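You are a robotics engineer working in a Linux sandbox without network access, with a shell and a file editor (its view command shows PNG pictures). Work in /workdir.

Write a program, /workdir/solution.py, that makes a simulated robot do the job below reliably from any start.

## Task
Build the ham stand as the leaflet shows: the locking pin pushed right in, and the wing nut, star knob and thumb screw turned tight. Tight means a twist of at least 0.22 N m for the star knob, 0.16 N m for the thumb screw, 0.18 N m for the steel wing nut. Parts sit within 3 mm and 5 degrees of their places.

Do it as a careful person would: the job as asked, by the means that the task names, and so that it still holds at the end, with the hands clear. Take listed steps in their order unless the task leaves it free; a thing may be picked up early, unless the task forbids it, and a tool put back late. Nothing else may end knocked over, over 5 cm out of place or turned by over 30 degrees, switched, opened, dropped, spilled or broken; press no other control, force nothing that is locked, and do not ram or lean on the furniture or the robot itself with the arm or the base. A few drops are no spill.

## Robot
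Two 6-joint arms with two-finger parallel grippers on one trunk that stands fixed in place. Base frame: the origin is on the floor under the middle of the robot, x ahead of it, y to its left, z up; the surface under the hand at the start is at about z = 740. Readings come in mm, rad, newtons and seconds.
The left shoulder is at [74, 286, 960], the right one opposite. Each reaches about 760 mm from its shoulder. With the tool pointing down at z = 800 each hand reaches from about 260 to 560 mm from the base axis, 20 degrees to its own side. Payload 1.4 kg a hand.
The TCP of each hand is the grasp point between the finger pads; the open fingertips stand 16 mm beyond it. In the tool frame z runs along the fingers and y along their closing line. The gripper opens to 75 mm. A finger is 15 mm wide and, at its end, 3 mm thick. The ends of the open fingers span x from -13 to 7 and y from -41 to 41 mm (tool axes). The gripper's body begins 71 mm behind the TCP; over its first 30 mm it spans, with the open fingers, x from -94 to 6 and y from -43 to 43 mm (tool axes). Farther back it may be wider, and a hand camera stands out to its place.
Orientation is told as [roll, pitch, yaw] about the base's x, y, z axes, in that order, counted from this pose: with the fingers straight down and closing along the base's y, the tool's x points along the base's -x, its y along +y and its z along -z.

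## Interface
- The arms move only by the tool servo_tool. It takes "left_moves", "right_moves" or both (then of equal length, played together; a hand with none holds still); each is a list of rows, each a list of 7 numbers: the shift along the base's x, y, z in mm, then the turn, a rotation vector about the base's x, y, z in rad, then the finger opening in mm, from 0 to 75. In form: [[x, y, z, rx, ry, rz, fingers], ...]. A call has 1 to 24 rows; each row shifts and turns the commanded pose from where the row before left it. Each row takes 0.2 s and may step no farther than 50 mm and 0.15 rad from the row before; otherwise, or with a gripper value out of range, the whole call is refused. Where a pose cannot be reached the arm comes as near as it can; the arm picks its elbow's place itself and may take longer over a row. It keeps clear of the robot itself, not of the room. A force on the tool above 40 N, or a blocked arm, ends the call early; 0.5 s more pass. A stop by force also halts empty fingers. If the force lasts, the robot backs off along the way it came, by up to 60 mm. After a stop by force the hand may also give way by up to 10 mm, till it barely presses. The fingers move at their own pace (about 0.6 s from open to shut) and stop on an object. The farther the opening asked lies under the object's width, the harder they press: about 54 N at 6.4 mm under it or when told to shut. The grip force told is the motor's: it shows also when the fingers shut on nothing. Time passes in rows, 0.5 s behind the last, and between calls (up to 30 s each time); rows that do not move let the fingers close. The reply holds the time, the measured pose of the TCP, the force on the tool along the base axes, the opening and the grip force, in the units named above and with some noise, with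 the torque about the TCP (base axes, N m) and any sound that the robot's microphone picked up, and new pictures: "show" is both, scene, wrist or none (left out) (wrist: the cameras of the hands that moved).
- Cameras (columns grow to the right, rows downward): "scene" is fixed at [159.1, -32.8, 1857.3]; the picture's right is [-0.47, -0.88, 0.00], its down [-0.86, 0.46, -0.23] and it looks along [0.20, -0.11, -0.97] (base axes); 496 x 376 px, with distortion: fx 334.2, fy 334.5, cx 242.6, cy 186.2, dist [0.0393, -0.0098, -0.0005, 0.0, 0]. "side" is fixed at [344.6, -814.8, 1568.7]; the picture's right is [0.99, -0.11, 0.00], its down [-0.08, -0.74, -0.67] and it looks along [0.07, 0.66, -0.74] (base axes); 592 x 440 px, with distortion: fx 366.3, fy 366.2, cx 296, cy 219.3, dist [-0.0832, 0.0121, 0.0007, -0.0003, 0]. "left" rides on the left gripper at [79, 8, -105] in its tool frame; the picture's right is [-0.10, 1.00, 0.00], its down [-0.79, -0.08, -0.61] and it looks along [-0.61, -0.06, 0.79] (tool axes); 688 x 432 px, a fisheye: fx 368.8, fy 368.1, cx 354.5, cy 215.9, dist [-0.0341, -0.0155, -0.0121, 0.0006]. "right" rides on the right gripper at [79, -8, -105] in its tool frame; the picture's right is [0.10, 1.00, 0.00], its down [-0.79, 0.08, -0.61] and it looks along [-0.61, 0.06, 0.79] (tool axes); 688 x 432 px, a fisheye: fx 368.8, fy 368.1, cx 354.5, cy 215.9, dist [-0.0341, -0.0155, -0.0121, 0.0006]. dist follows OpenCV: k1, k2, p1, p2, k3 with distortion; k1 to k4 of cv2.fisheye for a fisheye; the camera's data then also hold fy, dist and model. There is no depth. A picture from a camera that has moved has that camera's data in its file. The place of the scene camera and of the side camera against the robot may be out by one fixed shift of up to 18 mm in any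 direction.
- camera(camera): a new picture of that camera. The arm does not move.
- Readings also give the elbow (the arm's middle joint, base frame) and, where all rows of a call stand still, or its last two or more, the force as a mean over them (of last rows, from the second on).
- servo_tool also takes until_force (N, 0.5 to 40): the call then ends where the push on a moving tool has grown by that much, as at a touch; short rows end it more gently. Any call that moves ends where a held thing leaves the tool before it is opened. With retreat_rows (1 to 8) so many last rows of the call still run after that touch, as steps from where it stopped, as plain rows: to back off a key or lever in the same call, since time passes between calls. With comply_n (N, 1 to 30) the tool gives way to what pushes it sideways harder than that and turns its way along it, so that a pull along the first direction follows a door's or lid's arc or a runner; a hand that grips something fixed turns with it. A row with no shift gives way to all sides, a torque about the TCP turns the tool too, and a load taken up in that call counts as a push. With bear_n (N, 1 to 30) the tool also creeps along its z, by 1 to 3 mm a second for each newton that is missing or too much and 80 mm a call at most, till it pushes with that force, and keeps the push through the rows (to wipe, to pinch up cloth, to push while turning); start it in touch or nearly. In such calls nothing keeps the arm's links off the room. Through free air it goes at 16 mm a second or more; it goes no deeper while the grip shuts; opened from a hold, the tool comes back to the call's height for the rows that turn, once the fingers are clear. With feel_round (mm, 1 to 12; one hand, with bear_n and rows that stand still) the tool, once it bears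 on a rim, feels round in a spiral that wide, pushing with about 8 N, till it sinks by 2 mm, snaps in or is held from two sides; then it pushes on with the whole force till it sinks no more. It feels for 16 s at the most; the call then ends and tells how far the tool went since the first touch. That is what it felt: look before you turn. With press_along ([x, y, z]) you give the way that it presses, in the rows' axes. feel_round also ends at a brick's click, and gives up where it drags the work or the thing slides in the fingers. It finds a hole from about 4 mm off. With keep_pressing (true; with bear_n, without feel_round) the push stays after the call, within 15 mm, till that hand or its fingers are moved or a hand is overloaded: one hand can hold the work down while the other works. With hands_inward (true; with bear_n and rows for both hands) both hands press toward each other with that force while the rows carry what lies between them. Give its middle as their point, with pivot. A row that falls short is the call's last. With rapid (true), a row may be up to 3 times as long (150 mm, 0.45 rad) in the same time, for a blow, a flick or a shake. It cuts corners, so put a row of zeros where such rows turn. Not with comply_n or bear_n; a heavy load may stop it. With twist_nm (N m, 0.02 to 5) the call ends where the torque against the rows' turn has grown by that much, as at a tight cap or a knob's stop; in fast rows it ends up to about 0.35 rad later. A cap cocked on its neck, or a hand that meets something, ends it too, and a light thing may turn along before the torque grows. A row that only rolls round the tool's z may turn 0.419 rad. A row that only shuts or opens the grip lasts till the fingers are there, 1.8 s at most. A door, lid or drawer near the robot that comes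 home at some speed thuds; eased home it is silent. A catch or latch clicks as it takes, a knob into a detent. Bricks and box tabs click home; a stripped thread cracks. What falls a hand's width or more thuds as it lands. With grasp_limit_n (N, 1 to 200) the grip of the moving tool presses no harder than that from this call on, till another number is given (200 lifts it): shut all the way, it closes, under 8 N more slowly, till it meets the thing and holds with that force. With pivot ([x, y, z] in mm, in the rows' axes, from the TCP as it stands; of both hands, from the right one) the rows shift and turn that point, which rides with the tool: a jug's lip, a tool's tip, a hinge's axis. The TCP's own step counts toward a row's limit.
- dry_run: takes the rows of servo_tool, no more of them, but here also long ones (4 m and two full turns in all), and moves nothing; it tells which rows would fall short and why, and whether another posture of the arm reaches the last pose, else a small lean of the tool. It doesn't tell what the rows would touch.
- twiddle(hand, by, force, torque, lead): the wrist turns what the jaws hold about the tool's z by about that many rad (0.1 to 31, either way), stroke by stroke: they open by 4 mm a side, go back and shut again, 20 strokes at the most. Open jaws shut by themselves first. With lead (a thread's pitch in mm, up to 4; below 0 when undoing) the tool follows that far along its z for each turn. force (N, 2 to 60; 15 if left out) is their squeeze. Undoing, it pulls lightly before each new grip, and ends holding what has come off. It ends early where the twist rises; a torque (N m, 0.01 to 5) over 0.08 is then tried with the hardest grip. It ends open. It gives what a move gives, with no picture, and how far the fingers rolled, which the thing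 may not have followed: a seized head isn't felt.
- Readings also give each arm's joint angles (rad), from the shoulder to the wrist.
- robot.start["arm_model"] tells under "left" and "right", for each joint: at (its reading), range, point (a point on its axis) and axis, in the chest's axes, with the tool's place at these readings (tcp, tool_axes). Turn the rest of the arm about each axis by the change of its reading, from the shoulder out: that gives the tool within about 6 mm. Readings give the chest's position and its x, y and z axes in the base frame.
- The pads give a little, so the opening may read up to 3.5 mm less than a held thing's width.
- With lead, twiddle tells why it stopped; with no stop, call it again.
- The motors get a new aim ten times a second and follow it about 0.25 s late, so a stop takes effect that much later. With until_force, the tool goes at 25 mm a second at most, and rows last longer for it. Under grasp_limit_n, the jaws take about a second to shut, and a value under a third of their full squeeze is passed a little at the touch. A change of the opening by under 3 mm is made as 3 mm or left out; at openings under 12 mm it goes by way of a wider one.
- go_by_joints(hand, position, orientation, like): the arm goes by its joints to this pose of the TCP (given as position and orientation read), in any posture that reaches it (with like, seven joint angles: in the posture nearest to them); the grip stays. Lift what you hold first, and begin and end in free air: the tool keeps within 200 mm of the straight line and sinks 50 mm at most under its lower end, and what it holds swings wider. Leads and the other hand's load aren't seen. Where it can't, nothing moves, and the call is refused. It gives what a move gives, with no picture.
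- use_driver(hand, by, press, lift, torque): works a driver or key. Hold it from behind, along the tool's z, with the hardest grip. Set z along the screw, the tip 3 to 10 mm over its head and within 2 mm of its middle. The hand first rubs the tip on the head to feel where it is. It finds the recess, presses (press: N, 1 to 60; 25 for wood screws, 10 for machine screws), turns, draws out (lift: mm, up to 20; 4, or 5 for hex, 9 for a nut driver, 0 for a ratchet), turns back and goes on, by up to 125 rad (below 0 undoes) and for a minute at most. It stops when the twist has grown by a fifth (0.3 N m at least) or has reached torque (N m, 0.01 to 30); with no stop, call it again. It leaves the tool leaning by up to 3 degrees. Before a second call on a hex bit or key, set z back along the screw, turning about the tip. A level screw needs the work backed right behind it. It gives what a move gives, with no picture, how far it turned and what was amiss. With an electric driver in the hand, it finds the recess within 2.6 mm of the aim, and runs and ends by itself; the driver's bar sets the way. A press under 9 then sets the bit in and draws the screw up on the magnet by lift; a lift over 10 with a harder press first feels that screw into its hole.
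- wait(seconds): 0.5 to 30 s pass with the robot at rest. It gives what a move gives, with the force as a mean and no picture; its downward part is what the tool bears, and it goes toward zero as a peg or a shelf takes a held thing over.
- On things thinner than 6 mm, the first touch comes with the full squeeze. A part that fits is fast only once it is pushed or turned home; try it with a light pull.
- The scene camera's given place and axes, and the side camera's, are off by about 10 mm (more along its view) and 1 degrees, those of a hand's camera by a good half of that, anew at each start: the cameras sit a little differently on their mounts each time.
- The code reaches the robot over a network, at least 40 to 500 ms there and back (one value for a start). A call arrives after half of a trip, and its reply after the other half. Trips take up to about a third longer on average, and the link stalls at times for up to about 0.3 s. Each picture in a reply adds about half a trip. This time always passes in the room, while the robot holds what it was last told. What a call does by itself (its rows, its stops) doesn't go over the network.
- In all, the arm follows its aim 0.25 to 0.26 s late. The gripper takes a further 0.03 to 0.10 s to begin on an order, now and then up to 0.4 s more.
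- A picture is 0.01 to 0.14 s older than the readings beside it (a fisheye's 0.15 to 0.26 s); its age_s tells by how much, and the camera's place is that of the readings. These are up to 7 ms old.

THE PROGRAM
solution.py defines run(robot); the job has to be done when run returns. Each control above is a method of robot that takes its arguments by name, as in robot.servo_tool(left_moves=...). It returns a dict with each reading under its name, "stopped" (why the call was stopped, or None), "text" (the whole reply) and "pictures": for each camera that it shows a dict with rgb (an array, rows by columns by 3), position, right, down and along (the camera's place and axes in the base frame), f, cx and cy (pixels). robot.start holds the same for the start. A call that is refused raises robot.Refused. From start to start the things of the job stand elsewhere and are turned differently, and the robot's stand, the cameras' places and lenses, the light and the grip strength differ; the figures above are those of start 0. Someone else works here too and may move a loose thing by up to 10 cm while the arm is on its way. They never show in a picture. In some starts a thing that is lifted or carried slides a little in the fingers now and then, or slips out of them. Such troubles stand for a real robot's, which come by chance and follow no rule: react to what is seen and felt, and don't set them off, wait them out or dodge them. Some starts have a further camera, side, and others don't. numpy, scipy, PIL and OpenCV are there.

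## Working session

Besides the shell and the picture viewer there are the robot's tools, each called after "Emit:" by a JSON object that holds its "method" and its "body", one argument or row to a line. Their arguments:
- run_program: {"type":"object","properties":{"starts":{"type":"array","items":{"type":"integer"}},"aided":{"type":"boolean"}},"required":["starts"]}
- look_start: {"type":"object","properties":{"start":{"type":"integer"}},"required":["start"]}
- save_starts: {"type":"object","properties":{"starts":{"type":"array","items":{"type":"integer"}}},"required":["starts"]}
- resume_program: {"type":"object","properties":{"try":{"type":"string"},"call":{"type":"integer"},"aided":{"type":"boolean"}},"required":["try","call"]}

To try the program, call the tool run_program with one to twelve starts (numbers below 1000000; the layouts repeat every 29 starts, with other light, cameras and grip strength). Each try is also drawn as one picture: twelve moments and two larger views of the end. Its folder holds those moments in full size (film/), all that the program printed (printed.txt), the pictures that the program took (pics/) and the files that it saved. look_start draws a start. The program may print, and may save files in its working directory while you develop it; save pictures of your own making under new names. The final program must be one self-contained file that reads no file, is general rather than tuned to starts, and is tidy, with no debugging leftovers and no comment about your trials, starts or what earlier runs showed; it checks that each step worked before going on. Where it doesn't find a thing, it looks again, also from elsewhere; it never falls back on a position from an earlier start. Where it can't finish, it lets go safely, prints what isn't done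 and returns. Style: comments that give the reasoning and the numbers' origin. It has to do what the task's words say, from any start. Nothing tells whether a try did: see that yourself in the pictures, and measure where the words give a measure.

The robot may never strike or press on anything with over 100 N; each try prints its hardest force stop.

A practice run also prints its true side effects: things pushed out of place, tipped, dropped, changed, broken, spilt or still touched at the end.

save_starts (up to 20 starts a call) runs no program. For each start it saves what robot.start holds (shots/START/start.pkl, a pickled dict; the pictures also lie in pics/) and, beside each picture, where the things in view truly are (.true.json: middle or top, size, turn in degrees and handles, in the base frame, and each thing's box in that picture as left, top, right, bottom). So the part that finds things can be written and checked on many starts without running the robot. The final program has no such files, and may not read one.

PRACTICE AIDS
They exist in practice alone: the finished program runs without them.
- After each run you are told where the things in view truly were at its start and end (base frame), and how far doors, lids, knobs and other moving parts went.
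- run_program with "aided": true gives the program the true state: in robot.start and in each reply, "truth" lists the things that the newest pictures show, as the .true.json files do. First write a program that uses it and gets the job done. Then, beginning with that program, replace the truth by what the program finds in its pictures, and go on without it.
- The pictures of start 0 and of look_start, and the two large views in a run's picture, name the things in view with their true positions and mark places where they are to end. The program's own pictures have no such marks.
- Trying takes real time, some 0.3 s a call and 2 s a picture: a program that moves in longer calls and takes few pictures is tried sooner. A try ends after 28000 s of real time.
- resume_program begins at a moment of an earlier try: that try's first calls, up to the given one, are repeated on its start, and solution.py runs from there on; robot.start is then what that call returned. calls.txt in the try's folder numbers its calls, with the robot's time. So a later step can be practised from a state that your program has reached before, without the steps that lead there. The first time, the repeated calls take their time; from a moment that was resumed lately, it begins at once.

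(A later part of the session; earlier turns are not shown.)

```bash
cd /workdir; cat dev/build.sh dev/full.py dev/rec.py dev/env.py dev/notes.py dev/show.py dev/ed.py; ls dev; ls runs/065_start16 | head -50
```

```text
#!/bin/bash
# build.sh main.py : dev build of solution.py
cd /workdir; cat src/*.py dev/tools.py dev/rec.py "$@" > solution.py; python -m py_compile solution.py

@guarded
def run(robot):
    global JOB
    JOB=job=Job(robot);spy(job.bench,False)
    try:
        job.survey()
        if robot.truth: print(versus(job.bench,robot.truth))
        job.build();builtins.print('DONE')
    except Trouble as t: print('GIVING UP',t);builtins.print('GIVING UP',t)
    finally: job.leave()


# ======================= dev only
class Recorder:
    base=0
    def __init__(s,robot):
        s.n={'left':itertools.count(),'right':itertools.count()};s.robot=robot;s.start=robot.start;s.Refused=robot.Refused;s.log=[('start',{},s.strip(robot.start))];s.truth={};s.take(robot.start);s.t0=time.time();s.spent=0
    def take(s,r):
        for t in r.get('truth',[]): s.truth[t['name']]=t
    def strip(s,r):
        r=dict(r);r['pictures']={k:{**v,'rgb':next(s.n[k])} for k,v in (r.get('pictures') or {}).items() if k in('left','right')};return r
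    def __getattr__(s,name):
        def call(**kw):
            t=time.time();r=getattr(s.robot,name)(**kw);s.spent+=time.time()-t;s.take(r);s.log.append((name,kw,s.strip(r)));s.last=r
            if 'out of reach' in r['text']: print(f'  [{len(s.log)-1}] SHORT',[x[-80:] for x in r['text'].splitlines() if 'out of reach' in x])
            if r.get('stopped'): print(f'  [{len(s.log)-1}] STOP',r['stopped'][:150])
            return r
        return call
    def save(s,last=True):
        pickle.dump(s.log,open('rec.pkl','wb'));pickle.dump(NOTES,open('notes.pkl','wb'))
        if last: print(f'calls {len(s.log)} pics {sum(l[0]=="camera" for l in s.log)} real {time.time()-s.t0:.0f} robot {s.spent:.0f} clock {s.log[-1][2].get("clock")}')
class EndOfLog(BaseException): pass
class Replay:
    Refused=RuntimeError
    def __init__(s,run):
        s.dir=glob.glob(f'/workdir/runs/{run}/rec.pkl')[0][:-8];s.files={k:sorted(glob.glob(f'{s.dir}/pics/*_{k}.png'),key=lambda f:int(f.split('/')[-1].split('_')[0])) for k in('left','right')}
        s.all=pickle.load(open(s.dir+'/rec.pkl','rb'));s.log=s.all[:1];s.truth={};s.start=s.undo(s.all[0][2])
    def undo(s,r):
        for t in r.get('truth',[]): s.truth[t['name']]=t
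        r=dict(r);r['pictures']={k:{**v,'rgb':cv2.imread(s.files[k][v['rgb']])[...,::-1].copy() if isinstance(v['rgb'],int) else cv2.imdecode(v['rgb'],-1)} for k,v in r['pictures'].items()};return r
    def __getattr__(s,name):
        def call(**kw):
            if len(s.log)>=len(s.all) or s.all[len(s.log)][0]!=name: print('log ends/differs at',len(s.log),name);raise EndOfLog
            s.log.append(s.all[len(s.log)]);s.last=s.undo(s.log[-1][2]);return s.last
        return call
    t0=0;base=0
    def save(s,last=True): pass
TRUE_NAMES={'board':'stand board','wing nut':'steel wing nut','holder':'pine holder'}
def versus(B,truth):
    "belief against truth after taking out the common shift and turn"
    P=[(t,truth[TRUE_NAMES.get(t.kind.name,t.kind.name)]) for t in B.things.values() if TRUE_NAMES.get(t.kind.name,t.kind.name) in truth]
    a=np.array([t.middle[0]+1j*t.middle[1] for t,_ in P]);b=np.array([u['centre'][0]+1j*u['centre'][1] for _,u in P]);w=np.array([t.kind is not LEAFLET for t,_ in P])*1.
    for _ in range(8):
        ca,cb=w@a/w.sum(),w@b/w.sum();r=w@((b-cb)*np.conj(a-ca));r/=abs(r)+1e-9;d=(a-ca)*r+cb-b;w=1/(1+abs(d)**2/4)
    return ' | '.join(f"{t.kind.name[-5:]} {e.real:.0f},{e.imag:.0f},{t.middle[2]-u['centre'][2]:.0f} {wrap((heading(t.pose[:3,0])+np.angle(r))/DEG-u['yaw'],{'star knob':60,'upright':180,'leaflet':180}.get(t.kind.name,360)):.0f}" for (t,u),e in zip(P,d))+f' n={len(B.things)}'
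NOTES=[]
def spy(B,verbose=True):
    o=Bench.fit;robot=B.left.robot
    def fit(arm,view,thing,screens=None,turn=np.eye(4)):
        f=o(B,arm,view,thing,screens,turn);m=thing.model.middle;d=norm(apply(from_twist(f.twist),m)-m)
        txt=f'{arm.name[0]}{len(robot.log)-1}:{thing.kind.name[-4:]} {f.support:.2f}/{f.count:.0f}/{f.surprise:.0f} d{d:.1f}/{norm(f.twist[3:])/DEG:.1f}'
        NOTES.append((len(robot.log)-1,arm.name,thing.kind.name,f.seen,txt,inv(arm.camera.local),arm.opening))
        if verbose: print('   ',txt)
        return f
    B.fit=fit
_vi=View.__init__
def _vi2(s,p): _vi(s,p);s.picture=p
View.__init__=_vi2
def save_shots(F,shots,truth):
    for s in shots: s.png={**s.view.picture,'rgb':cv2.imencode('.png',s.view.rgb)[1]}
    dump((F,shots,truth),'shots.pkl')
def load_shots(run,robot=None):
    F,shots,truth=load(glob.glob(f'/workdir/runs/{run}/shots.pkl')[0],robot)
    for s in shots: s.view=View({**s.png,'rgb':cv2.imdecode(s.png['rgb'],-1)})
    return F,shots,truth
def tilt_err(a,b): return np.round(np.r_[(a[:3,3]-b[:3,3]),rotvec(a[:3,:3]@b[:3,:3].T)/DEG],1)
def check(obj,tag):
    robot=obj.bench.left.robot
    if isinstance(robot,Replay): return
    obj.ckcall=len(robot.log)-1+robot.base;dump(obj,f'ck_{tag}.pkl');print('== ck',tag,'call',obj.ckcall)
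def tr(robot,kind):
    t=robot.truth.get(TRUE_NAMES.get(kind.name,kind.name));b=robot.truth['stand board']
    return t and f"{kind.name} in board {apply(inv(yawed(b['yaw']*DEG,(*b['centre'][:2],740))),t['centre']).round(1)} yaw {wrap(t['yaw']-b['yaw'],360):.0f} tilt {t['tilt']} foot {t['foot_top_z']}"
def all_kinds(): return {k.name:k for k in globals().values() if isinstance(k,Kind)}
class _P(pickle.Pickler):
    def persistent_id(s,o):
        if isinstance(o,Kind): return ('kind',o.name)
        if isinstance(o,Model):
            for k in all_kinds().values():
                if k.model is o: return ('model',k.name)
        if isinstance(o,(Recorder,Replay)): return ('robot',0)
        if isinstance(o,type) and globals().get(o.__name__) is o and o.__module__==Kind.__module__: return ('class',o.__name__)
    def reducer_override(s,o):
        c=type(o)
        if globals().get(c.__name__) is c and c.__module__==Kind.__module__ and not isinstance(o,type):
            return (object.__new__,(c,),{k:v for k,v in o.__dict__.items() if k not in('reply','fit','last','view','shots')})
        return NotImplemented
class _U(pickle.Unpickler):
    def persistent_load(s,p):
        return {'kind':lambda:all_kinds()[p[1]],'model':lambda:all_kinds()[p[1]].model,'robot':lambda:s.robot,'class':lambda:globals()[p[1]]}[p[0]]()
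def dump(obj,path):
    with open(path,'wb') as f: _P(f).dump(obj)
def load(path,robot):
    with open(path,'rb') as f:
        u=_U(f);u.robot=robot;return u.load()

import builtins,traceback
_lines=[]
def print(*a,end='\n',**k):
    if 'solution' in globals().get('__file__','') : open('log.txt','a').write(' '.join(map(str,a))+end)
    else: builtins.print(*a,end=end,**k)
def note(*a,**k): print(*a,**k)
JOB=None
def now(): return len(JOB.bench.left.robot.log)-1
def mark(step,tag):
    if JOB: print(f'[{now()}] t={time.time()-JOB.bench.left.robot.t0:.0f}',tr_note(step) if tag=='placed' else '',end=' ');check(JOB,f'{tag}{JOB.done}')
def tr_note(step):
    r=step.bench.left.robot;return tr(r,step.joint.kind) if 'stand board' in r.truth else ''
NT=itertools.count()
def troubled(e):
    print(f'[{now()}] TROUBLE',e,' < '.join(f'{t.name}' for t in traceback.extract_tb(e.__traceback__)[::-1]));check(JOB,f'trouble{next(NT)}')
    JOB.bench.left.robot.save(False)
def resume(robot,run,tag):
    F=load(f'/workdir/runs/{run}/ck_{tag}.pkl',robot);robot.base=F.__dict__.get('ckcall',0)
    for t in F.bench.things.values(): t.__dict__.setdefault('lost',False);t.__dict__.setdefault('unseen',0)
    for a in F.bench.arms:
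        if a.__dict__.pop('adrift',None) is not None: a.anchor();a.friction=Friction(a.side)
    return F
def guarded(f):
    def run(robot):
        robot=Recorder(robot)
        try: f(robot)
        except Exception as e: print(' < '.join(f'{t.name}:{t.lineno}' for t in traceback.extract_tb(e.__traceback__)[::-1]),repr(e));builtins.print('EXC',traceback.format_exc().splitlines()[-1][:100])
        finally: robot.save()
    return run
import glob,pickle,json,sys,time,os
_src=''.join(open(f).read() for f in sorted(glob.glob('/workdir/src/*.py')))
open('/workdir/all.py','w').write(_src);exec(compile(_src,'/workdir/all.py','exec'),globals())
exec(open('/workdir/dev/tools.py').read())
sys.path.insert(0,'/workdir/dev')
from sheet import sheet
def pics(run):
    return [l for l in pickle.load(open(glob.glob(f'/workdir/runs/{run}*/log.pkl')[0],'rb')) if l[0]=='pic']
exec(open('/workdir/dev/rec.py').read())
import pickle,glob,sys
for r in sorted(glob.glob(f'/workdir/runs/{sys.argv[1]}*/notes.pkl')):
    a,b=(int(sys.argv[2]),int(sys.argv[3])) if len(sys.argv)>2 else (0,1e9)
    print(r[14:-10],' | '.join(n[4] for n in pickle.load(open(r,'rb')) if '0.00/0' not in n[4] and a<=n[0]<=b))
# show.py RUN [kind] call... : overlays of the fits at these calls
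from env import *
run=glob.glob(f'/workdir/runs/{sys.argv[1]}*')[0];RP=Replay(sys.argv[1]+'*');log=RP.all;N=pickle.load(open(run+'/notes.pkl','rb'));K=all_kinds();out=[]
args=sys.argv[2:];focus=None;cols=3;size=(480,400);pad=25;thin=1
while args and not args[0].isdigit():
    a=args.pop(0)
    if a=='big': cols=2;size=(720,560)
    elif a=='full': focus='full';cols=2;size=(688,432)
    elif a.startswith('pad'): pad=int(a[3:])
    elif a=='raw': thin=10**6
    else: focus=a
for c in map(int,args):
    notes={n[2]:n for n in N if n[0]==c}
    for name,p in RP.undo(log[c][2])['pictures'].items():
        v=View(p);items=[]
        for n in notes.values():
            items.append((K[n[2]].model,n[3],[(fingers(round(n[6]*2)/2),n[5],.5)]+[(K[o[2]].model,o[3],-.3) for o in notes.values() if o is not n]))
        crop=(0,0,688,432) if focus=='full' or not items else None
        for n,it in zip(notes.values(),items):
            if focus and focus in n[2]:
                A=Edges(v,*it,2).pixels
                if len(A): crop=(*np.maximum(A.min(0)-pad,0).astype(int),*np.minimum(A.max(0)+pad,v.size).astype(int))
        out.append(overlay(v,items,crop=crop,size=size,thin=thin,label=f'{c} '+' '.join(n[4].split(':')[1].split(' d')[0] for n in notes.values())))
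sheet(out,min(cols,len(out)))
def sub(f,a,b):
    f='/workdir/'+f;s=open(f).read();assert s.count(a)==1,(f,a,s.count(a));open(f,'w').write(s.replace(a,b))
b1.py
b2.py
base0.py
build.sh
c1.pkl
c1.py
c2.py
cache
cal008.pkl
cal009.pkl
cfg.py
ck.py
ed.py
env.py
f1.py
f2.py
f3.py
f4.py
f5.py
f6.py
f7.py
f8.py
fake.py
full.py
g1.py
g2.py
g3.py
h1.py
k0.py
k1.py
k2.py
k3.py
k4.py
k5.py
m1.py
m10.py
m11.py
m12.py
m13.py
m14.py
m15.py
m16.py
m2.py
m3.py
m4.py
m5.py
m6.py
m7.py
m8.py
m9.py
mount008.pkl
notes.py
p1.py
p2.py
p3.py
p4.py
p5.py
p6.py
p7.py
p8.py
p9.py
pfit.py
plot.py
pm.py
q1.py
q2.py
q3.py
q4.py
r1.py
r2.py
r3.py
r4.py
r5.py
r6.py
rec.py
s1.py
s2.py
sheet.py
show.py
t1.py
t10.py
t11.py
t12.py
t13.py
t2.py
t3.py
t4.py
t5.py
t6.py
t7.py
t8.py
t9.py
tools.py
top.py
calls.txt
ck_begin0.pkl
ck_begin1.pkl
ck_hover0.pkl
ck_placed0.pkl
ck_trouble0.pkl
ck_trouble1.pkl
ck_trouble2.pkl
ck_trouble3.pkl
ck_trouble4.pkl
ck_trouble5.pkl
ck_trouble6.pkl
ck_trouble7.pkl
film
film.png
log.txt
notes.pkl
pics
printed.txt
rec.pkl
solution.py
```

```bash
cd /workdir; for s in 4 16 20; do echo "=== $s"; cut -c1-260 runs/065_start$s/log.txt | head -70; done
```

```text
=== 4
back off [-27.334]
board 0,-0,3 0 | aflet 4,6,4 1 | older -2,-1,0 -0 | n arm -3,2,0 0 | right 2,-1,0 -3 | g pin 1,-1,-0 -0 |  ring -0,-1,1 -0 |  rest -2,-1,0 -0 |  knob -3,1,0 29 | screw 2,1,0 -3 | g nut 1,1,-0 -2 n=11
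[50] t=256  == ck begin0 call 50
confirm spiked rest 2 2 [138.7]
leg spiked rest 4.7 right w 3 skew 0.0 spot
leg spiked rest 1.7 right w 3 skew 0.0 direct
[104] t=354  == ck hover0 call 104
helper cost 1.0817466889958338
  aimed [12. 17.]
enter 0 -10.0 21.8
  aimed [22.   0.6]
enter 1 -0.0 2.2
  aimed [21.1  0.6]
enter 2 -5.3 1.8
sink 0 [1.1 0.7] lowest 0.0
[168] t=475 spiked rest in board [-115.    0.   49.] yaw 0 tilt 0 foot [764.0, 814.0] == ck placed0 call 168
inspect spiked rest 2 2 [0.3 0.2] spiked rest in board [-115.    0.   49.] yaw 0 tilt 0 foot [764.0, 814.0]
[176] t=490  == ck begin1 call 176
confirm wing nut 1 2 [-23.8]
confirm wing nut 0 2 [-20.4]
confirm wing nut 0 2 [-32.7]
confirm wing nut 0 2 [-40.8]
confirm wing nut 0 2 [-35.5]
confirm wing nut 0 2 [-43.7]
confirm wing nut 0 2 [-31.9]
confirm wing nut 0 2 [-35.1]
confirm wing nut 0 2 [-38.8]
[299] TROUBLE the wing nut is not found locate < attempt < build
== ck trouble0 call 299
Trying again: the wing nut is not found.
confirm board 2 2 [314.3 -42.9]
confirm wing nut 0 2 [-39.5]
confirm wing nut 0 2 [-33.9]
confirm wing nut 2 2 [26.8]
leg wing nut 7.4 right w 36 skew 0.0 spot
leg wing nut 7.2 right w 36 skew 0.0 direct
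[412] t=1013  == ck hover1 call 412
helper cost 5.380896448560948
  aimed [18.8  0.3]
enter 0 -0.6 2.2
  aimed [18.4  0.3]
enter 1 -9.0 0.8
sink 0 [6.1 0.8] lowest 6.0
[439] t=1069 wing nut in board [-68.  -1.  44.] yaw 166 tilt 0 foot [773.0, 794.0] == ck placed1 call 439
stroke right 126 lean 38 op 2.5 0.04 [6.1 0.4] -0.02 2.4 
stroke right 92 lean 38 op 34.8 0.35 [5.7 0. ] 0.00 34.8 
stroke right 92 lean 53 op 2.3 0.6 [5.4 0. ] -0.06 2.3 
stroke right 92 lean 45 op 34.7 0.87 [5.3 0.2] 0.04 34.7 
stroke right 92 lean 45 op 2.3 1.08 [4.9 0. ] -0.02 2.3 
stroke right 97 lean 38 op 34.8 1.32 [4.9 0.3] 0.02 34.8 
stroke right 97 lean 45 op 2.4 1.6 [4.4 0. ] -0.06 2.5 
stroke right 92 lean 45 op 34.7 1.85 [4.2 0. ]  [532] STOP stopped in row 24 (right hand): the torque grew by the amount asked; the commanded pose is now the measured one
 -0.06 34.7 
stroke right 92 lean 53 op 2.4 2.1 [3.9 0. ] 0.02 0.01 0.00 -0.05 0.01 0.07 0.01 0.01 -0.03 2.5 
stroke right 92 lean 45 op 34.6 2.37 [3.7 0.1]  [567] STOP stopped in row 24 (right hand): the torque grew by the amount asked; the commanded pose is now the measured one
 -0.07 34.6 
back off [-0.812]
stroke right 86 lean 38 op 2.4 2.59 [3.7 0.3] 0.04 0.03 0.01 0.05 0.03 0.03 0.02 0.03 0.03 0.02 -0.01 2.4 
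stroke right 97 lean 38 op 34.7 2.83 [3.2 0. ]  [608] STOP stopped in row 23 (right hand): the torque grew by the amount asked; the commanded pose is now the measured one
 -0.09 34.7 
stroke right 97 lean 45 op 2.4 3.08 [3.  0.1] 0.01 0.03 0.04 0.05 0.05 0.04 0.03 0.06 0.00 2.5 
stroke right 92 lean 38 op 34.8 3.36 [2.9 0.2]  [643] STOP stopped in row 22 (right hand): the torque grew by the amount asked; the commanded pose is now the measured one
 -0.09 34.8 
stroke right 92 lean 45 op 2.3 3.59 [2.4 0. ] 0.01 0.03 0.03 0.02 0.06 0.04 0.00 0.05 0.02 2.3 
stroke right 92 lean 38 op 34.8 3.86 [2.2 0. ] 0.06 34.8 
stroke right 92 lean 38 op 2.4 4.08 [1.9 0. ] -0.03 2.4 
stroke right 97 lean 45 op 34.7 4.34 [1.7 0. ]  [709] STOP stopped in row 24 (right hand): the torque grew by the amount asked; the commanded pose is now the measured one
 -0.05 34.7 
stroke right 92 lean 38 op 2.4 4.59 [1.4 0. ] 0.02 0.02 0.02 0.03 0.06 0.07 0.07 0.06 -0.02 2.4 
stroke right 97 lean 53 op 34.7 4.85 [1.1 0. ]  [744] STOP stopped in row 24 (right hand): the torque grew by the amount asked; the commanded pose is now the measured one
=== 16
board 1,1,3 -0 | aflet -6,10,4 1 | older -0,0,0 -1 | n arm -0,-1,0 0 | right -1,-7,0 44 | g pin 1,-1,-0 0 |  ring 1,0,1 -1 |  rest 0,1,0 -0 |  knob -1,-1,0 27 | screw -1,1,0 0 | g nut 7,4,-0 81 n=11
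[52] t=253  == ck begin0 call 52
confirm spiked rest 2 2 [154.6]
leg spiked rest 1.9 left w 40 skew 0.0 direct
[70] t=309  == ck hover0 call 70
helper cost 1.6491040481952923
  aimed [21.2  0.4]
enter 0 -3.6 1.9
sink 0 [1.1 0.7] lowest 0.0
[87] t=348 spiked rest in board [-116.    0.   49.] yaw 0 tilt 0 foot [764.0, 814.0] == ck placed0 call 87
inspect spiked rest 2 2 [0.6 1.3] spiked rest in board [-116.    0.   49.] yaw 0 tilt 0 foot [764.0, 814.0]
[94] t=366  == ck begin1 call 94
confirm wing nut 0 2 [-25.8]
confirm wing nut 0 2 [-22.1]
confirm wing nut 0 2 [-27.6]
confirm wing nut 0 2 [-30.4]
confirm wing nut 0 2 [-29.2]
confirm wing nut 1 2 [-18.8]
[206] TROUBLE the wing nut is not found locate < attempt < build
== ck trouble0 call 206
Trying again: the wing nut is not found.
confirm board 2 2 [266.7  19.9]
confirm wing nut 1 2 [-24.5]
confirm wing nut 0 2 [-21.2]
confirm wing nut 1 2 [-20.4]
confirm wing nut 0 2 [-22.9]
confirm wing nut 1 2 [-15.2]
confirm wing nut 0 2 [-38.7]
confirm wing nut 0 2 [-26.6]
confirm wing nut 0 2 [-25.5]
confirm wing nut 0 2 [-35.8]
[342] TROUBLE the wing nut is not found locate < attempt < build
== ck trouble1 call 342
Trying again: the wing nut is not found.
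confirm board 2 2 [281.6 -29.5]
confirm wing nut 0 2 [-22.8]
confirm wing nut 0 2 [-33.2]
confirm wing nut 0 2 [-40.]
confirm wing nut 1 2 [-19.5]
confirm wing nut 1 2 [-19.3]
confirm wing nut 0 2 [-22.3]
confirm wing nut 0 2 [-37.3]
confirm wing nut 1 2 [-17.6]
confirm wing nut 0 2 [-19.9]
[469] TROUBLE the wing nut is not found locate < attempt < build
== ck trouble2 call 469
Trying again: the wing nut is not found.
confirm board 2 2 [321.1 -22.4]
confirm wing nut 0 2 [-25.]
confirm wing nut 0 2 [-28.6]
confirm wing nut 0 2 [-31.9]
confirm wing nut 1 2 [-17.4]
confirm wing nut 1 2 [-14.7]
confirm wing nut 1 2 [-26.]
confirm wing nut 0 2 [-18.4]
confirm wing nut 0 2 [-29.5]
confirm wing nut 0 2 [-22.4]
[595] TROUBLE the wing nut is not found locate < attempt < build
== ck trouble3 call 595
Trying again: the wing nut is not found.
confirm board 2 2 [323.    6.1]
confirm wing nut 0 2 [-26.9]
confirm wing nut 0 2 [-22.3]
confirm wing nut 0 2 [-34.6]
confirm wing nut 0 2 [-26.]
confirm wing nut 1 2 [-23.2]
confirm wing nut 1 2 [-19.4]
confirm wing nut 0 2 [-23.]
confirm wing nut 0 2 [-20.3]
[714] TROUBLE the wing nut is not found locate < attempt < build
=== 20
back off [-38.644]
board 0,-0,3 -0 | aflet 1,3,4 2 | older 0,-0,0 -1 | n arm -2,-2,0 -0 | right 1,-0,0 -2 | g pin -1,-1,-0 0 |  ring 3,3,1 -1 |  rest -1,-0,0 -0 |  knob 0,-2,0 -26 | screw 0,1,0 -2 | g nut 0,0,-0 -1 n=11
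[52] t=255  == ck begin0 call 52
confirm spiked rest 2 2 [114.1]
leg spiked rest 2.8 left w 40 skew 0.0 direct
[73] t=308  == ck hover0 call 73
helper cost 1.8731607342064311
  aimed [21.4  0.6]
enter 0 -8.1 1.5
sink 0 [1.1 0.8] lowest 0.0
[95] t=360 spiked rest in board [-114.6    1.1   49. ] yaw 0 tilt 0 foot [764.0, 814.0] == ck placed0 call 95
inspect spiked rest 2 2 [0.2 0.5] spiked rest in board [-114.6    1.1   49. ] yaw 0 tilt 0 foot [764.0, 814.0]
[103] t=383  == ck begin1 call 103
confirm wing nut 0 2 [-27.1]
confirm wing nut 1 2 [-16.6]
confirm wing nut 2 2 [-3.6]
leg wing nut 1.7 left w 3.4 skew 0.0 direct
[135] TROUBLE the wing nut is not where it was close_on < take < fetch < bring < fit < attempt < build
== ck trouble0 call 135
Trying again: the wing nut is not where it was.
confirm board 2 2 [260.3 -58.8]
confirm wing nut 1 2 [-19.9]
confirm wing nut 2 2 [12.6]
leg wing nut 7.2 left w 36 skew 0.0 spot
[185] TROUBLE no hand can take the wing nut choose < fetch < bring < fit < attempt < build
== ck trouble1 call 185
Trying again: no hand can take the wing nut.
confirm board 2 2 [248.5 -37.2]
confirm wing nut 0 2 [-26.6]
confirm wing nut 0 2 [-24.1]
confirm wing nut 1 2 [-18.7]
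confirm wing nut 0 2 [-23.3]
[298] TROUBLE the wing nut is not found locate < attempt < build
== ck trouble2 call 298
Trying again: the wing nut is not found.
confirm board 2 2 [268.5 -30.9]
confirm wing nut 1 2 [-20.1]
confirm wing nut 1 2 [-21.3]
confirm wing nut 1 2 [-12.5]
confirm wing nut 0 2 [-22.4]
confirm wing nut 1 2 [-16.1]
confirm wing nut 0 2 [-21.7]
confirm wing nut 1 2 [-24.7]
[421] TROUBLE the wing nut is not found locate < attempt < build
== ck trouble3 call 421
Trying again: the wing nut is not found.
confirm board 2 2 [275.4 -27.4]
confirm wing nut 1 2 [-19.9]
confirm wing nut 0 2 [-24.6]
confirm wing nut 2 2 [-8.8]
leg wing nut 1.7 left w 3.4 skew 0.0 direct
[459] TROUBLE the wing nut is not where it was close_on < take < fetch < bring < fit < attempt < build
== ck trouble4 call 459
Trying again: the wing nut is not where it was.
confirm board 2 2 [276.2 -41.9]
confirm wing nut 2 2 [0.1]
leg wing nut 1.9 left w 3.4 skew 0.0 direct
[474] TROUBLE the wing nut is not where it was close_on < take < fetch < bring < fit < attempt < build
== ck trouble5 call 474
Trying again: the wing nut is not where it was.
confirm board 2 2 [285.7  -5.5]
confirm wing nut 1 2 [-15.7]
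confirm wing nut 1 2 [-8.]
confirm wing nut 1 2 [-28.1]
confirm wing nut 1 2 [-9.7]
[580] TROUBLE the wing nut is not found locate < attempt < build
== ck trouble6 call 580
Trying again: the wing nut is not found.
confirm board 2 2 [185.7 -52.9]
confirm wing nut 1 2 [-16.7]
```

```bash
cd /workdir/dev; export OMP_NUM_THREADS=1; python notes.py 065_start4 176 200; python notes.py 065_start16 94 125; python notes.py 065_start20 103 140; cat tools.py
```

```text
065_start4 l176:oard 0.54/733/7 d1.8/0.3 | r176:rest 0.49/319/0 d0.7/0.3 | l176:rest 0.54/313/0 d0.8/0.2 | r176:rest 0.49/318/0 d0.8/0.3 | l176:rest 0.53/333/0 d0.6/0.4 | r176:rest 0.49/322/3 d3.7/0.4 | l176:rest 0.52/335/7 d5.0/0.2 | r176:rest 0.48/322/14 d8.2/0.6 | l176:rest 0.19/345/3 d2.7/0.6 | r176:rest 0.16/333/3 d2.8/0.9 | l176:rest 0.19/347/5 d3.7/0.7 | r176:rest 0.49/319/0 d0.7/0.3 | l176:rest 0.54/313/0 d0.8/0.2 | r176:rest 0.49/319/0 d0.7/0.3 | l176:rest 0.54/313/2 d1.0/0.2 | l179:oard 0.65/503/20 d5.0/0.6 | l181:oard 0.76/190/28 d5.5/1.3 | l181: nut 0.29/93/2 d2.5/6.5 | l181: nut 0.28/91/0 d0.8/0.3 | l181: nut 0.12/76/0 d1.0/0.6 | l181: nut 0.12/76/0 d1.0/0.6 | l185:oard 0.61/636/2 d1.0/0.2 | r188:oard 0.68/619/16 d2.9/0.3 | l191:oard 0.57/714/4 d1.3/0.3 | l193:oard 0.66/447/9 d2.7/0.6 | l196:oard 0.66/519/17 d1.8/0.8 | l196: nut 0.24/85/1 d1.9/2.2 | l196: nut 0.24/85/1 d1.9/2.2 | l196: nut 0.22/81/0 d0.7/3.0 | l196: nut 0.22/81/0 d0.7/3.0 | l198:oard 0.61/205/10 d4.2/0.7
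065_start16 r94:oard 0.56/573/6 d3.1/0.2 | l94:rest 0.49/331/2 d1.8/1.3 | r94:rest 0.55/337/1 d1.5/0.3 | l94:rest 0.49/329/2 d1.6/1.5 | r94:rest 0.55/337/1 d1.7/0.3 | l94:rest 0.47/338/5 d4.5/0.9 | r94:rest 0.54/338/5 d4.1/0.3 | l94:rest 0.47/340/21 d9.0/0.8 | r94:rest 0.54/340/19 d8.6/0.3 | l94:rest 0.15/334/3 d2.1/1.6 | r94:rest 0.21/350/9 d5.5/1.1 | l94:rest 0.49/329/2 d1.6/1.5 | r94:rest 0.55/337/1 d1.7/0.3 | l94:rest 0.49/329/2 d1.6/1.5 | r94:rest 0.54/339/6 d1.3/0.9 | r96:oard 0.69/370/10 d3.0/0.3 | r99:oard 0.91/52/2 d1.7/0.3 | r99: nut 0.17/76/2 d2.5/3.2 | r99: nut 0.17/76/2 d2.5/3.2 | r99: nut 0.20/75/1 d2.9/2.3 | r99: nut 0.20/75/1 d2.9/2.3 | l103:oard 0.63/469/11 d4.8/0.7 | r106:oard 0.63/472/2 d1.5/0.2 | l110:oard 0.76/322/4 d1.7/0.4 | l112:oard 0.79/241/8 d2.2/0.4 | l115:oard 0.62/430/12 d3.9/0.6 | l115: nut 0.19/84/1 d1.8/2.4 | l115: nut 0.19/84/1 d1.8/2.4 | l115: nut 0.25/80/2 d3.1/6.5 | l115: nut 0.25/80/2 d3.1/6.5 | l117:oard 0.65/141/4 d2.1/0.4
065_start20 r103:oard 0.66/108/7 d3.9/0.8 | l103:rest 0.43/322/1 d1.4/0.7 | r103:rest 0.54/284/5 d2.5/1.5 | l103:rest 0.42/323/1 d1.6/0.7 | r103:rest 0.53/285/3 d2.5/0.9 | l103:rest 0.42/324/4 d3.6/0.6 | r103:rest 0.53/295/8 d5.7/1.0 | l103:rest 0.43/304/18 d7.7/2.1 | r103:rest 0.52/297/23 d10.1/0.9 | l103:rest 0.22/308/3 d1.9/1.2 | r103:rest 0.52/298/47 d14.6/0.9 | l103:rest 0.43/322/1 d1.4/0.7 | r103:rest 0.54/284/5 d2.5/1.5 | l103:rest 0.43/322/1 d1.4/0.7 | r103:rest 0.51/296/12 d2.6/1.4 | r105:oard 0.50/293/19 d5.1/0.6 | r108: nut 0.21/80/1 d2.4/4.4 | r108: nut 0.21/80/1 d2.4/4.4 | r108: nut 0.18/84/2 d1.3/8.7 | r108: nut 0.18/84/2 d1.3/8.7 | l112:oard 0.61/477/5 d1.1/0.4 | r115:oard 0.50/339/11 d3.7/0.7 | r117:oard 0.55/346/5 d3.4/0.5 | r119:oard 0.51/344/6 d2.7/0.3 | r122: nut 0.24/87/2 d3.3/5.5 | r122: nut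 0.24/87/2 d3.3/5.5 | r122: nut 0.27/82/2 d2.7/6.7 | r122: nut 0.28/82/0 d0.4/0.7 | l129: nut 0.33/78/1 d0.5/3.5 | l129: nut 0.33/78/0 d0.0/0.2 | l129: nut 0.32/74/0 d0.4/0.4 | l129: nut 0.33/74/0 d0.3/0.2 | l131: nut 0.19/78/2 d1.8/0.2 | l131: nut 0.27/78/5 d4.3/3.6 | l135: nut 0.17/90/0 d0.9/0.5 | l135: nut 0.19/92/1 d2.8/2.9 | l138:oard 0.58/639/4 d2.4/0.2
import glob,pickle,json,sys,time,os
np.set_printoptions(precision=3,suppress=True,linewidth=200)
def overlay(view,items,z=2,crop=None,pad=15,gam=0.75,flip=True,size=None,label='',thin=1):
    """items: (model, seen, others)"""
    P=[Edges(view,m,s,o,2).pixels[::thin] for m,s,o in items]
    A=np.vstack(P+[np.zeros((0,2))])
    if crop is None:
        if len(A)==0: crop=(0,0,688,432)
        else: crop=(*np.maximum(A.min(0)-pad,0).astype(int),*np.minimum(A.max(0)+pad,view.size).astype(int))
    x0,y0,x1,y1=crop
    if size: z=min(size[0]/(x1-x0),size[1]/(y1-y0))
    m=cv2.resize(view.rgb[y0:y1,x0:x1],None,fx=z,fy=z,interpolation=cv2.INTER_CUBIC)
    m=(255*(m/255.)**gam).astype(np.uint8)
    for k,p in enumerate(P):
        for u,v in (p-[x0,y0]+0.5)*z-0.5:
            cv2.circle(m,(int(u*8),int(v*8)),5,[(255,0,0),(0,0,255),(255,0,255),(0,255,255),(255,255,0)][k%5],-1,cv2.LINE_AA,3)
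    if flip: m=np.ascontiguousarray(m[::-1,::-1])
    cv2.putText(m,str(label),(3,14),0,0.5,(255,255,0))
    return m
def rectify(view,S,xr,yr,z=8,grid=5,label=''):
    "plane z=0 of the frame S (in camera)"
    u,v=np.meshgrid(np.arange(xr[0],xr[1],1/z),np.arange(yr[1],yr[0],-1/z))
    px=view.project(apply(S,np.dstack([u,v,0*u]))).astype(np.float32)
    m=cv2.remap(view.rgb,px[...,0],px[...,1],cv2.INTER_CUBIC);m=(255*(m/255.)**.7).astype(np.uint8)
    for x in range(int(np.ceil(xr[0]/grid))*grid,xr[1],grid):
        for y in range(int(np.ceil(yr[0]/grid))*grid,yr[1],grid):
            cv2.circle(m,(int((x-xr[0])*z),int((yr[1]-y)*z)),1,(255,0,0) if x==0 or y==0 else (0,0,255),-1)
    cv2.putText(m,str(label),(3,14),0,0.5,(255,255,0));return m
```

```bash
cd /workdir/dev; export OMP_NUM_THREADS=1; python show.py 065_start20 nut pad30 108 122 129 131 135; cp ../v/a.png ../v/b.png; python show.py 065_start16 nut pad30 99 115; cp ../v/a.png ../v/c.png;  python show.py 065_start4 nut pad30 181 196
```

```text
(no output)
```

View /workdir/v/b.png

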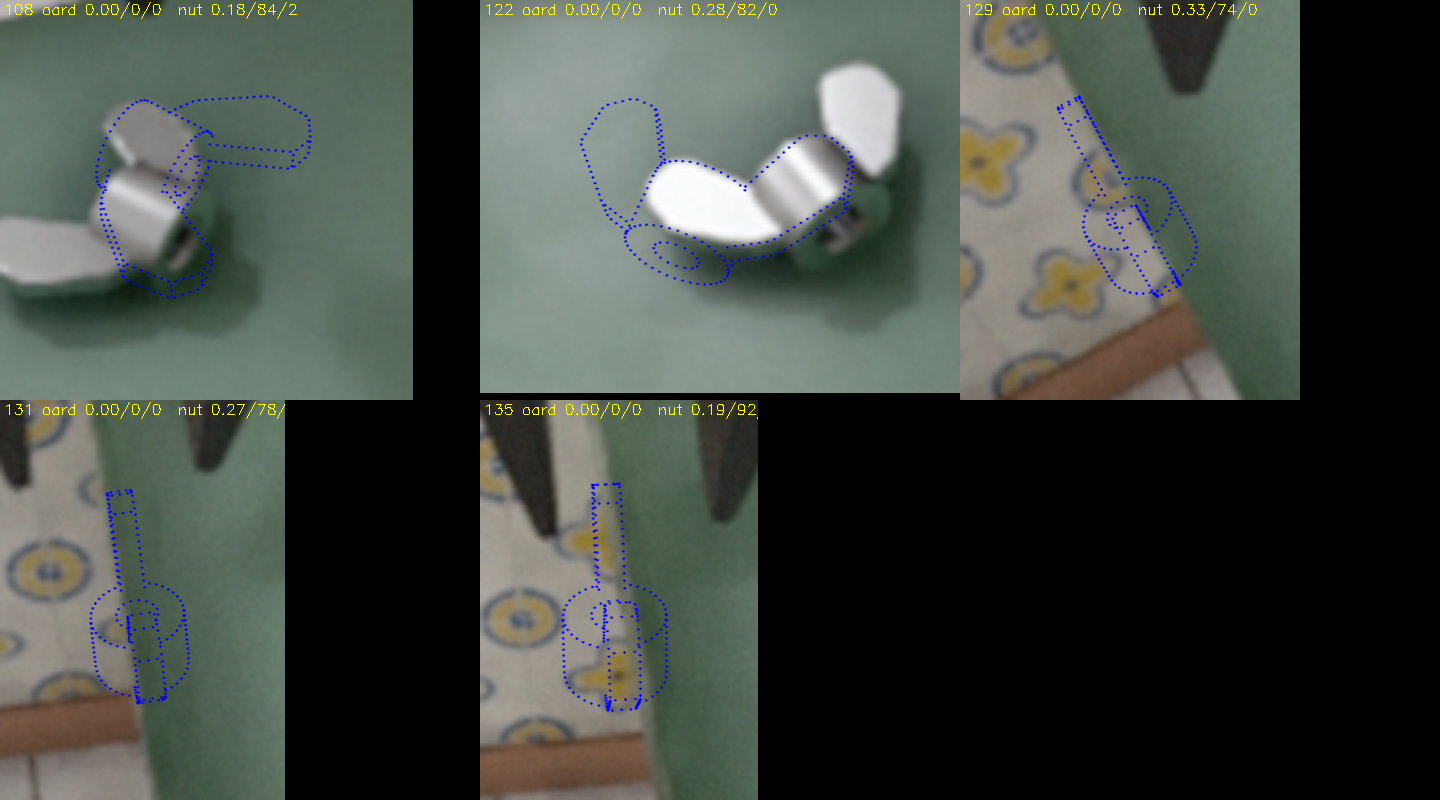

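View /workdir/v/c.png

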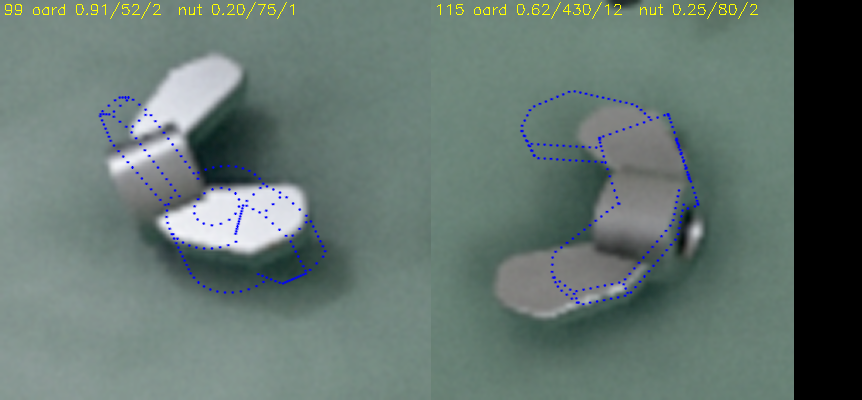

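View /workdir/v/a.png

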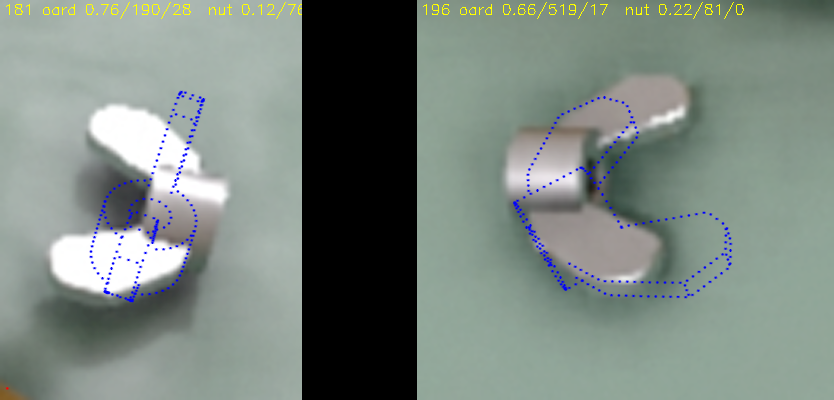

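```bash
cd /workdir; for s in 1 5 10; do echo "=== $s"; grep -v "^stroke\|^confirm wing nut [01]\|^Trying\|^== ck\|^helper\|  aimed" runs/065_start$s/log.txt | cut -c1-200 | head -90; done
```

```text
=== 1
board 1,0,3 0 | aflet 4,4,4 1 | older 0,-0,0 0 | n arm -1,-2,0 0 | right 1,2,0 28 | g pin -0,-2,-0 -0 |  ring -0,-1,1 1 |  rest -0,1,0 -0 |  knob 0,-2,0 -28 | screw -1,1,0 -1 | g nut 0,1,-0 4 n=11
[54] t=262  == ck begin0 call 54
confirm spiked rest 2 2 [194.1]
leg spiked rest 4.8 left w 40 skew 0.0 spot
leg spiked rest 1.7 right w 3 skew 0.0 direct
[94] t=336  == ck hover0 call 94
enter 0 -0.3 4.5
enter 1 -0.7 1.5
enter 2 -0.1 5.0
enter 3 -0.1 4.8
enter 4 -4.1 0.6
sink 0 [0.8 1. ] lowest 0.0
[149] t=458 spiked rest in board [-114.6   -0.    49. ] yaw 1 tilt 0 foot [764.0, 814.0] == ck placed0 call 149
inspect spiked rest 2 2 [0.2 0.2] spiked rest in board [-114.6   -0.    49. ] yaw 1 tilt 0 foot [764.0, 814.0]
[156] t=476  == ck begin1 call 156
confirm wing nut 2 2 [2.7]
leg wing nut 7.5 right w 36 skew 0.0 spot
leg wing nut 6.8 right w 36 skew 0.0 direct
[211] t=575  == ck hover1 call 211
enter 0 -2.7 3.4
  [221] STOP stopped in row 4 (right hand): the held thing left the tool; the commanded pose is now the measured one
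[223] TROUBLE the wing nut has shifted in the hand feel < send < follow < enter < fit < attempt < build
confirm board 2 2 [280.8  -7.3]
[364] TROUBLE the wing nut is not found locate < attempt < build
confirm board 2 2 [275.5 -50.7]
[497] TROUBLE the wing nut is not found locate < attempt < build
confirm board 2 2 [224.9 -43.4]
[618] TROUBLE the wing nut is not found locate < attempt < build
confirm board 2 2 [236.3 -49.9]
[737] TROUBLE the wing nut is not found locate < attempt < build
confirm board 2 2 [355.7   7.6]
[862] TROUBLE the wing nut is not found locate < attempt < build
confirm board 2 2 [239.5 -27.5]
[992] TROUBLE the wing nut is not found locate < attempt < build
confirm board 2 2 [267.2 -41.9]
[1097] TROUBLE the wing nut is not found locate < attempt < build
GIVING UP the wing nut does not get into its place
calls 1099 pics 0 real 2171 robot 1506 clock 3603.6
=== 5
back off [-38.135]
board -0,-0,3 -0 | aflet -0,5,4 -1 | older -1,0,0 0 | n arm -0,0,0 0 | right 0,-1,0 85 | g pin 0,-0,-0 -0 |  ring 3,1,1 -0 |  rest -1,0,0 -0 |  knob -1,-0,0 29 | screw 2,-1,0 1 | g nut 5,3,-0 26 n=11
[54] t=261  == ck begin0 call 54
confirm spiked rest 2 2 [167.8]
leg spiked rest 2.2 left w 40 skew 0.0 direct
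[74] t=310  == ck hover0 call 74
enter 0 -4.8 1.2
sink 0 [0.4 1.2] lowest 0.0
[96] t=357 spiked rest in board [-115.    0.   49.] yaw 0 tilt 0 foot [764.0, 814.0] == ck placed0 call 96
inspect spiked rest 2 2 [0.5 0.5] spiked rest in board [-115.    0.   49.] yaw 0 tilt 0 foot [764.0, 814.0]
[102] t=378  == ck begin1 call 102
[224] TROUBLE the wing nut is not found locate < attempt < build
confirm board 2 2 [277.9 -62.2]
confirm wing nut 2 2 [24.2]
leg wing nut 7.4 right w 36 skew 0.0 spot
leg wing nut 4.9 right w 36 skew 0.0 spot
leg wing nut 1.0 left w 36 skew 0.0 direct
[356] t=943  == ck hover1 call 356
enter 0 -7.0 0.9
sink 0 [7.9 1. ] lowest 6.0
[378] t=982 wing nut in board [-68.   -0.8  44. ] yaw 2 tilt 0 foot [773.0, 794.0] == ck placed1 call 378
 -0.05 2.7 
 -0.10 2.7 
 -0.05 35.0 
 -0.09 35.0 
 -0.04 35.0 
 -0.01 35.0 
 -0.01 35.0 
 -0.03 35.0 
 0.03 35.0 
inspect wing nut 2 2 [-0.4  0.1] wing nut in board [-68.    0.2  38. ] yaw -24 tilt 0 foot [767.0, 788.0]
[774] t=1571  == ck begin2 call 774
confirm upright 3 3 [166.4 156.8]
leg upright 0.6 right w 30 skew 0.0 direct
[801] t=1615  == ck hover2 call 801
enter 0 0.4 4.9
enter 1 -2.0 0.5
enter 2 -7.3 2.7
sink 0 [4.3 2.3] lowest 0.0
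sink 0 [1.2 2.3] lowest 0.0
[846] t=1706 upright in board [150.   -0.6 116. ] yaw -180 tilt 0 foot [764.0, 949.0] == ck placed2 call 846
inspect upright 2 2 [-0.2  0.2] upright in board [150.   -0.6 116. ] yaw -180 tilt 0 foot [764.0, 949.0]
[854] t=1726  == ck begin3 call 854
confirm locking pin 2 2 [58.5]
leg locking pin 5.7 left w 7.6 skew 0.0 handover
[894] t=1801  == ck hover3 call 894
enter 0 -0.4 1.4
enter 1 -0.4 2.2
enter 2 0.7 8.5
enter 3 -7.6 1.5
sink 0 [2.  0.5] lowest 0.0
[946] t=1909 locking pin in board [150.7 -18.6  44. ] yaw -132 tilt 91 foot [772.0, 796.0] == ck placed3 call 946
inspect locking pin 2 2 [0.8 0.6] locking pin in board [150.7 -18.6  44. ] yaw -132 tilt 91 foot [772.0, 796.0]
[954] t=1933  == ck begin4 call 954
confirm wooden arm 2 2 [192.5 130.9]
leg wooden arm 1.9 right w 40 skew 0.0 direct
[960] TROUBLE the wooden arm is not where it was close_on < take < fetch < bring < fit < attempt < build
confirm board 2 2 [347.5 -38.1]
confirm wooden arm 2 2 [169.9 111.5]
leg wooden arm 2.6 right w 40 skew 0.0 direct
[986] t=1999  == ck hover4 call 986
enter 0 -0.4 3.3
enter 1 -9.2 2.6
sink 0 [1.3 0.9] lowest 0.0
[1018] t=2064 wooden arm in board [108.    0.1 183. ] yaw 0 tilt 3 foot [909.0, 936.0] == ck placed4 call 1018
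inspect wooden arm 2 2 [-0.8  0.2] wooden arm in board [108.    0.1 183. ] yaw 0 tilt 3 foot [909.0, 936.0]
[1028] t=2087  == ck begin5 call 1028
confirm star knob 2 2 [ 47.6 -11.5]
leg star knob 1.0 right w 37.6 skew 0.0 direct
[1047] t=2115  == ck hover5 call 1047
enter 0 -0.0 5.0
enter 1 -5.1 1.0
sink 0 [7.6 1.2] lowest 7.5
[1079] t=2176 star knob in board [147.   -0.6 213. ] yaw 150 tilt 1 foot [941.0, 965.0] == ck placed5 call 1079
 -0.10 34.2 
 -0.07 34.2 
inspect star knob 2 2 [-0.2  0.2] star knob in board [147.   -0.6 206. ] yaw 132 tilt 1 foot [934.0, 958.0]
[1345] t=2515  == ck begin6 call 1345
confirm hoof ring 2 2 [115.]
leg hoof ring 1.2 left w 22 skew 0.0 direct
[1367] t=2543  == ck hover6 call 1367
enter 0 -8.1 1.5
sink 0 [1.2 2.8] lowest 0.0
[1391] t=2571 hoof ring in board [ 67.    0.8 226. ] yaw -1 tilt 1 foot [913.0, 1019.0] == ck placed6 call 1391
inspect hoof ring 2 2 [-0.1  0.1] hoof ring in board [ 67.    0.8 226. ] yaw -1 tilt 1 foot [913.0, 1019.0]
[1399] t=2582  == ck begin7 call 1399
confirm thumb screw 2 2 [43.8]
[1405] TROUBLE no hand can take the thumb screw choose < fetch < bring < fit < attempt < build
confirm board 2 2 [269.2 -61.9]
confirm thumb screw 2 2 [42.7]
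=== 10
back off [-14.676]
board 1,0,3 -0 | aflet -4,3,4 3 | older -1,0,0 -1 | n arm 1,-2,0 0 | right 1,-1,0 -1 | g pin -1,-1,-0 -0 |  ring -2,-0,1 -2 |  rest -0,1,0 0 |  knob -1,1,0 -29 | screw 1,0,0 -2 | g nut 2,0,-0 -1 n=11
[49] t=250  == ck begin0 call 49
confirm spiked rest 1 2 [-11.1]
confirm spiked rest 2 2 [93.5]
leg spiked rest 4.7 left w 40 skew 0.0 spot
leg spiked rest 1.6 left w 3 skew 0.0 direct
[103] t=354  == ck hover0 call 103
enter 0 -0.1 11.8
enter 1 0.1 4.7
enter 2 -0.9 1.9
enter 3 -5.9 1.8
sink 0 [9.7 1.7] lowest 0.0
sink 0 [9.4 1.9] lowest 0.0
sink 1 [1.8 0.5] lowest 0.0
[168] t=469 spiked rest in board [-115.1    1.    49. ] yaw -1 tilt 0 foot [764.0, 814.0] == ck placed0 call 168
inspect spiked rest 2 2 [0.5 0.9] spiked rest in board [-115.1    1.    49. ] yaw -1 tilt 0 foot [764.0, 814.0]
[176] t=490  == ck begin1 call 176
confirm wing nut 2 2 [20.4]
leg wing nut 7.3 right w 36 skew 0.0 spot
leg wing nut 7.0 right w 36 skew 0.0 direct
[270] t=667  == ck hover1 call 270
enter 0 -0.6 3.8
enter 1 -4.4 0.5
sink 0 [6.4 1.4] lowest 6.0
[298] t=725 wing nut in board [-68.1   0.6  44. ] yaw -173 tilt 0 foot [773.0, 794.0] == ck placed1 call 298
 -0.01 34.9 
 -0.05 34.9 
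 -0.01 2.6 
 -0.02 34.9 
 -0.06 2.2 
 -0.05 34.9 
 -0.06 34.6 
 0.02 34.9 
 0.01 34.9 
inspect wing nut 2 2 [0.5 0.1] wing nut in board [-68.1   0.6  38. ] yaw 128 tilt 0 foot [767.0, 788.0]
[743] t=1303  == ck begin2 call 743
confirm upright 3 3 [148.5 137.1]
leg upright 4.8 left w 30 skew 0.0 spot
leg upright 1.0 right w 30 skew 0.0 direct
[788] t=1381  == ck hover2 call 788
enter 0 -2.3 4.4
enter 1 2.5 7.4
enter 2 0.6 3.8
enter 3 -1.2 2.7
enter 4 -3.2 3.9
enter 5 -1.1 4.1
enter 6 -3.5 3.1
sink 0 [37.2  1.9] lowest 0.0
sink 1 [38.1  1. ] lowest 0.0
sink 2 [37.3  2.1] lowest 0.0
sink 3 [37.4  2.2] lowest 0.0
sink 4 [37.4  1.8] lowest 0.0
[872] TROUBLE the upright does not go home sink < fit < attempt < build
confirm board 2 2 [245.7 -60.4]
confirm upright 3 3 [154.  148.9]
leg upright 0.4 right w 30 skew 0.0 direct
[912] t=1620  == ck hover2 call 912
enter 0 -4.8 3.3
sink 0 [18.6  2.6] lowest 0.0
sink 0 [8.2 3. ] lowest 0.0
sink 1 [6.5 3.5] lowest 0.0
sink 2 [5.1 3.3] lowest 0.0
sink 3 [4.3 3.3] lowest 0.0
sink 4 [4. 3.] lowest 0.0
[948] TROUBLE the upright does not go home sink < fit < attempt < build
confirm board 2 2 [297.9 -34.3]
confirm upright 3 3 [190.2 184.9]
leg upright 1.1 right w 30 skew 0.0 direct
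[989] t=1773  == ck hover2 call 989
enter 0 -4.1 2.1
sink 0 [9.6 1. ] lowest 0.0
sink 1 [1.  1.5] lowest 0.0
[1015] t=1819 upright in board [150.1  -0.8 116. ] yaw -180 tilt 0 foot [764.0, 949.0] == ck placed2 call 1015
inspect upright 2 2 [-0.8  2. ] upright in board [150.1  -0.8 116. ] yaw -180 tilt 0 foot [764.0, 949.0]
[1023] t=1841  == ck begin3 call 1023
confirm locking pin 2 2 [71.]
leg locking pin 6.2 right w 7.6 skew 0.0 spot
leg locking pin 3.5 right w 21.6 skew 0.0 direct
[1066] t=1906  == ck hover3 call 1066
enter 0 -5.4 0.8
sink 0 [2.3 2. ] lowest 0.0
sink 0 [2.8 2.2] lowest 0.0
sink 1 [3.3 2.5] lowest 0.0
sink 2 [3.7 1.2] lowest 0.0
sink 3 [4.1 1.2] lowest 0.0
sink 4 [4.1 2.2] lowest 0.0
[1101] TROUBLE the locking pin does not go home sink < fit < attempt < build
[1105] TROUBLE there is no place to put down the locking pin put_away < clear < build
[1106] TROUBLE there is no place to put down the locking pin put_away < clear < build
```

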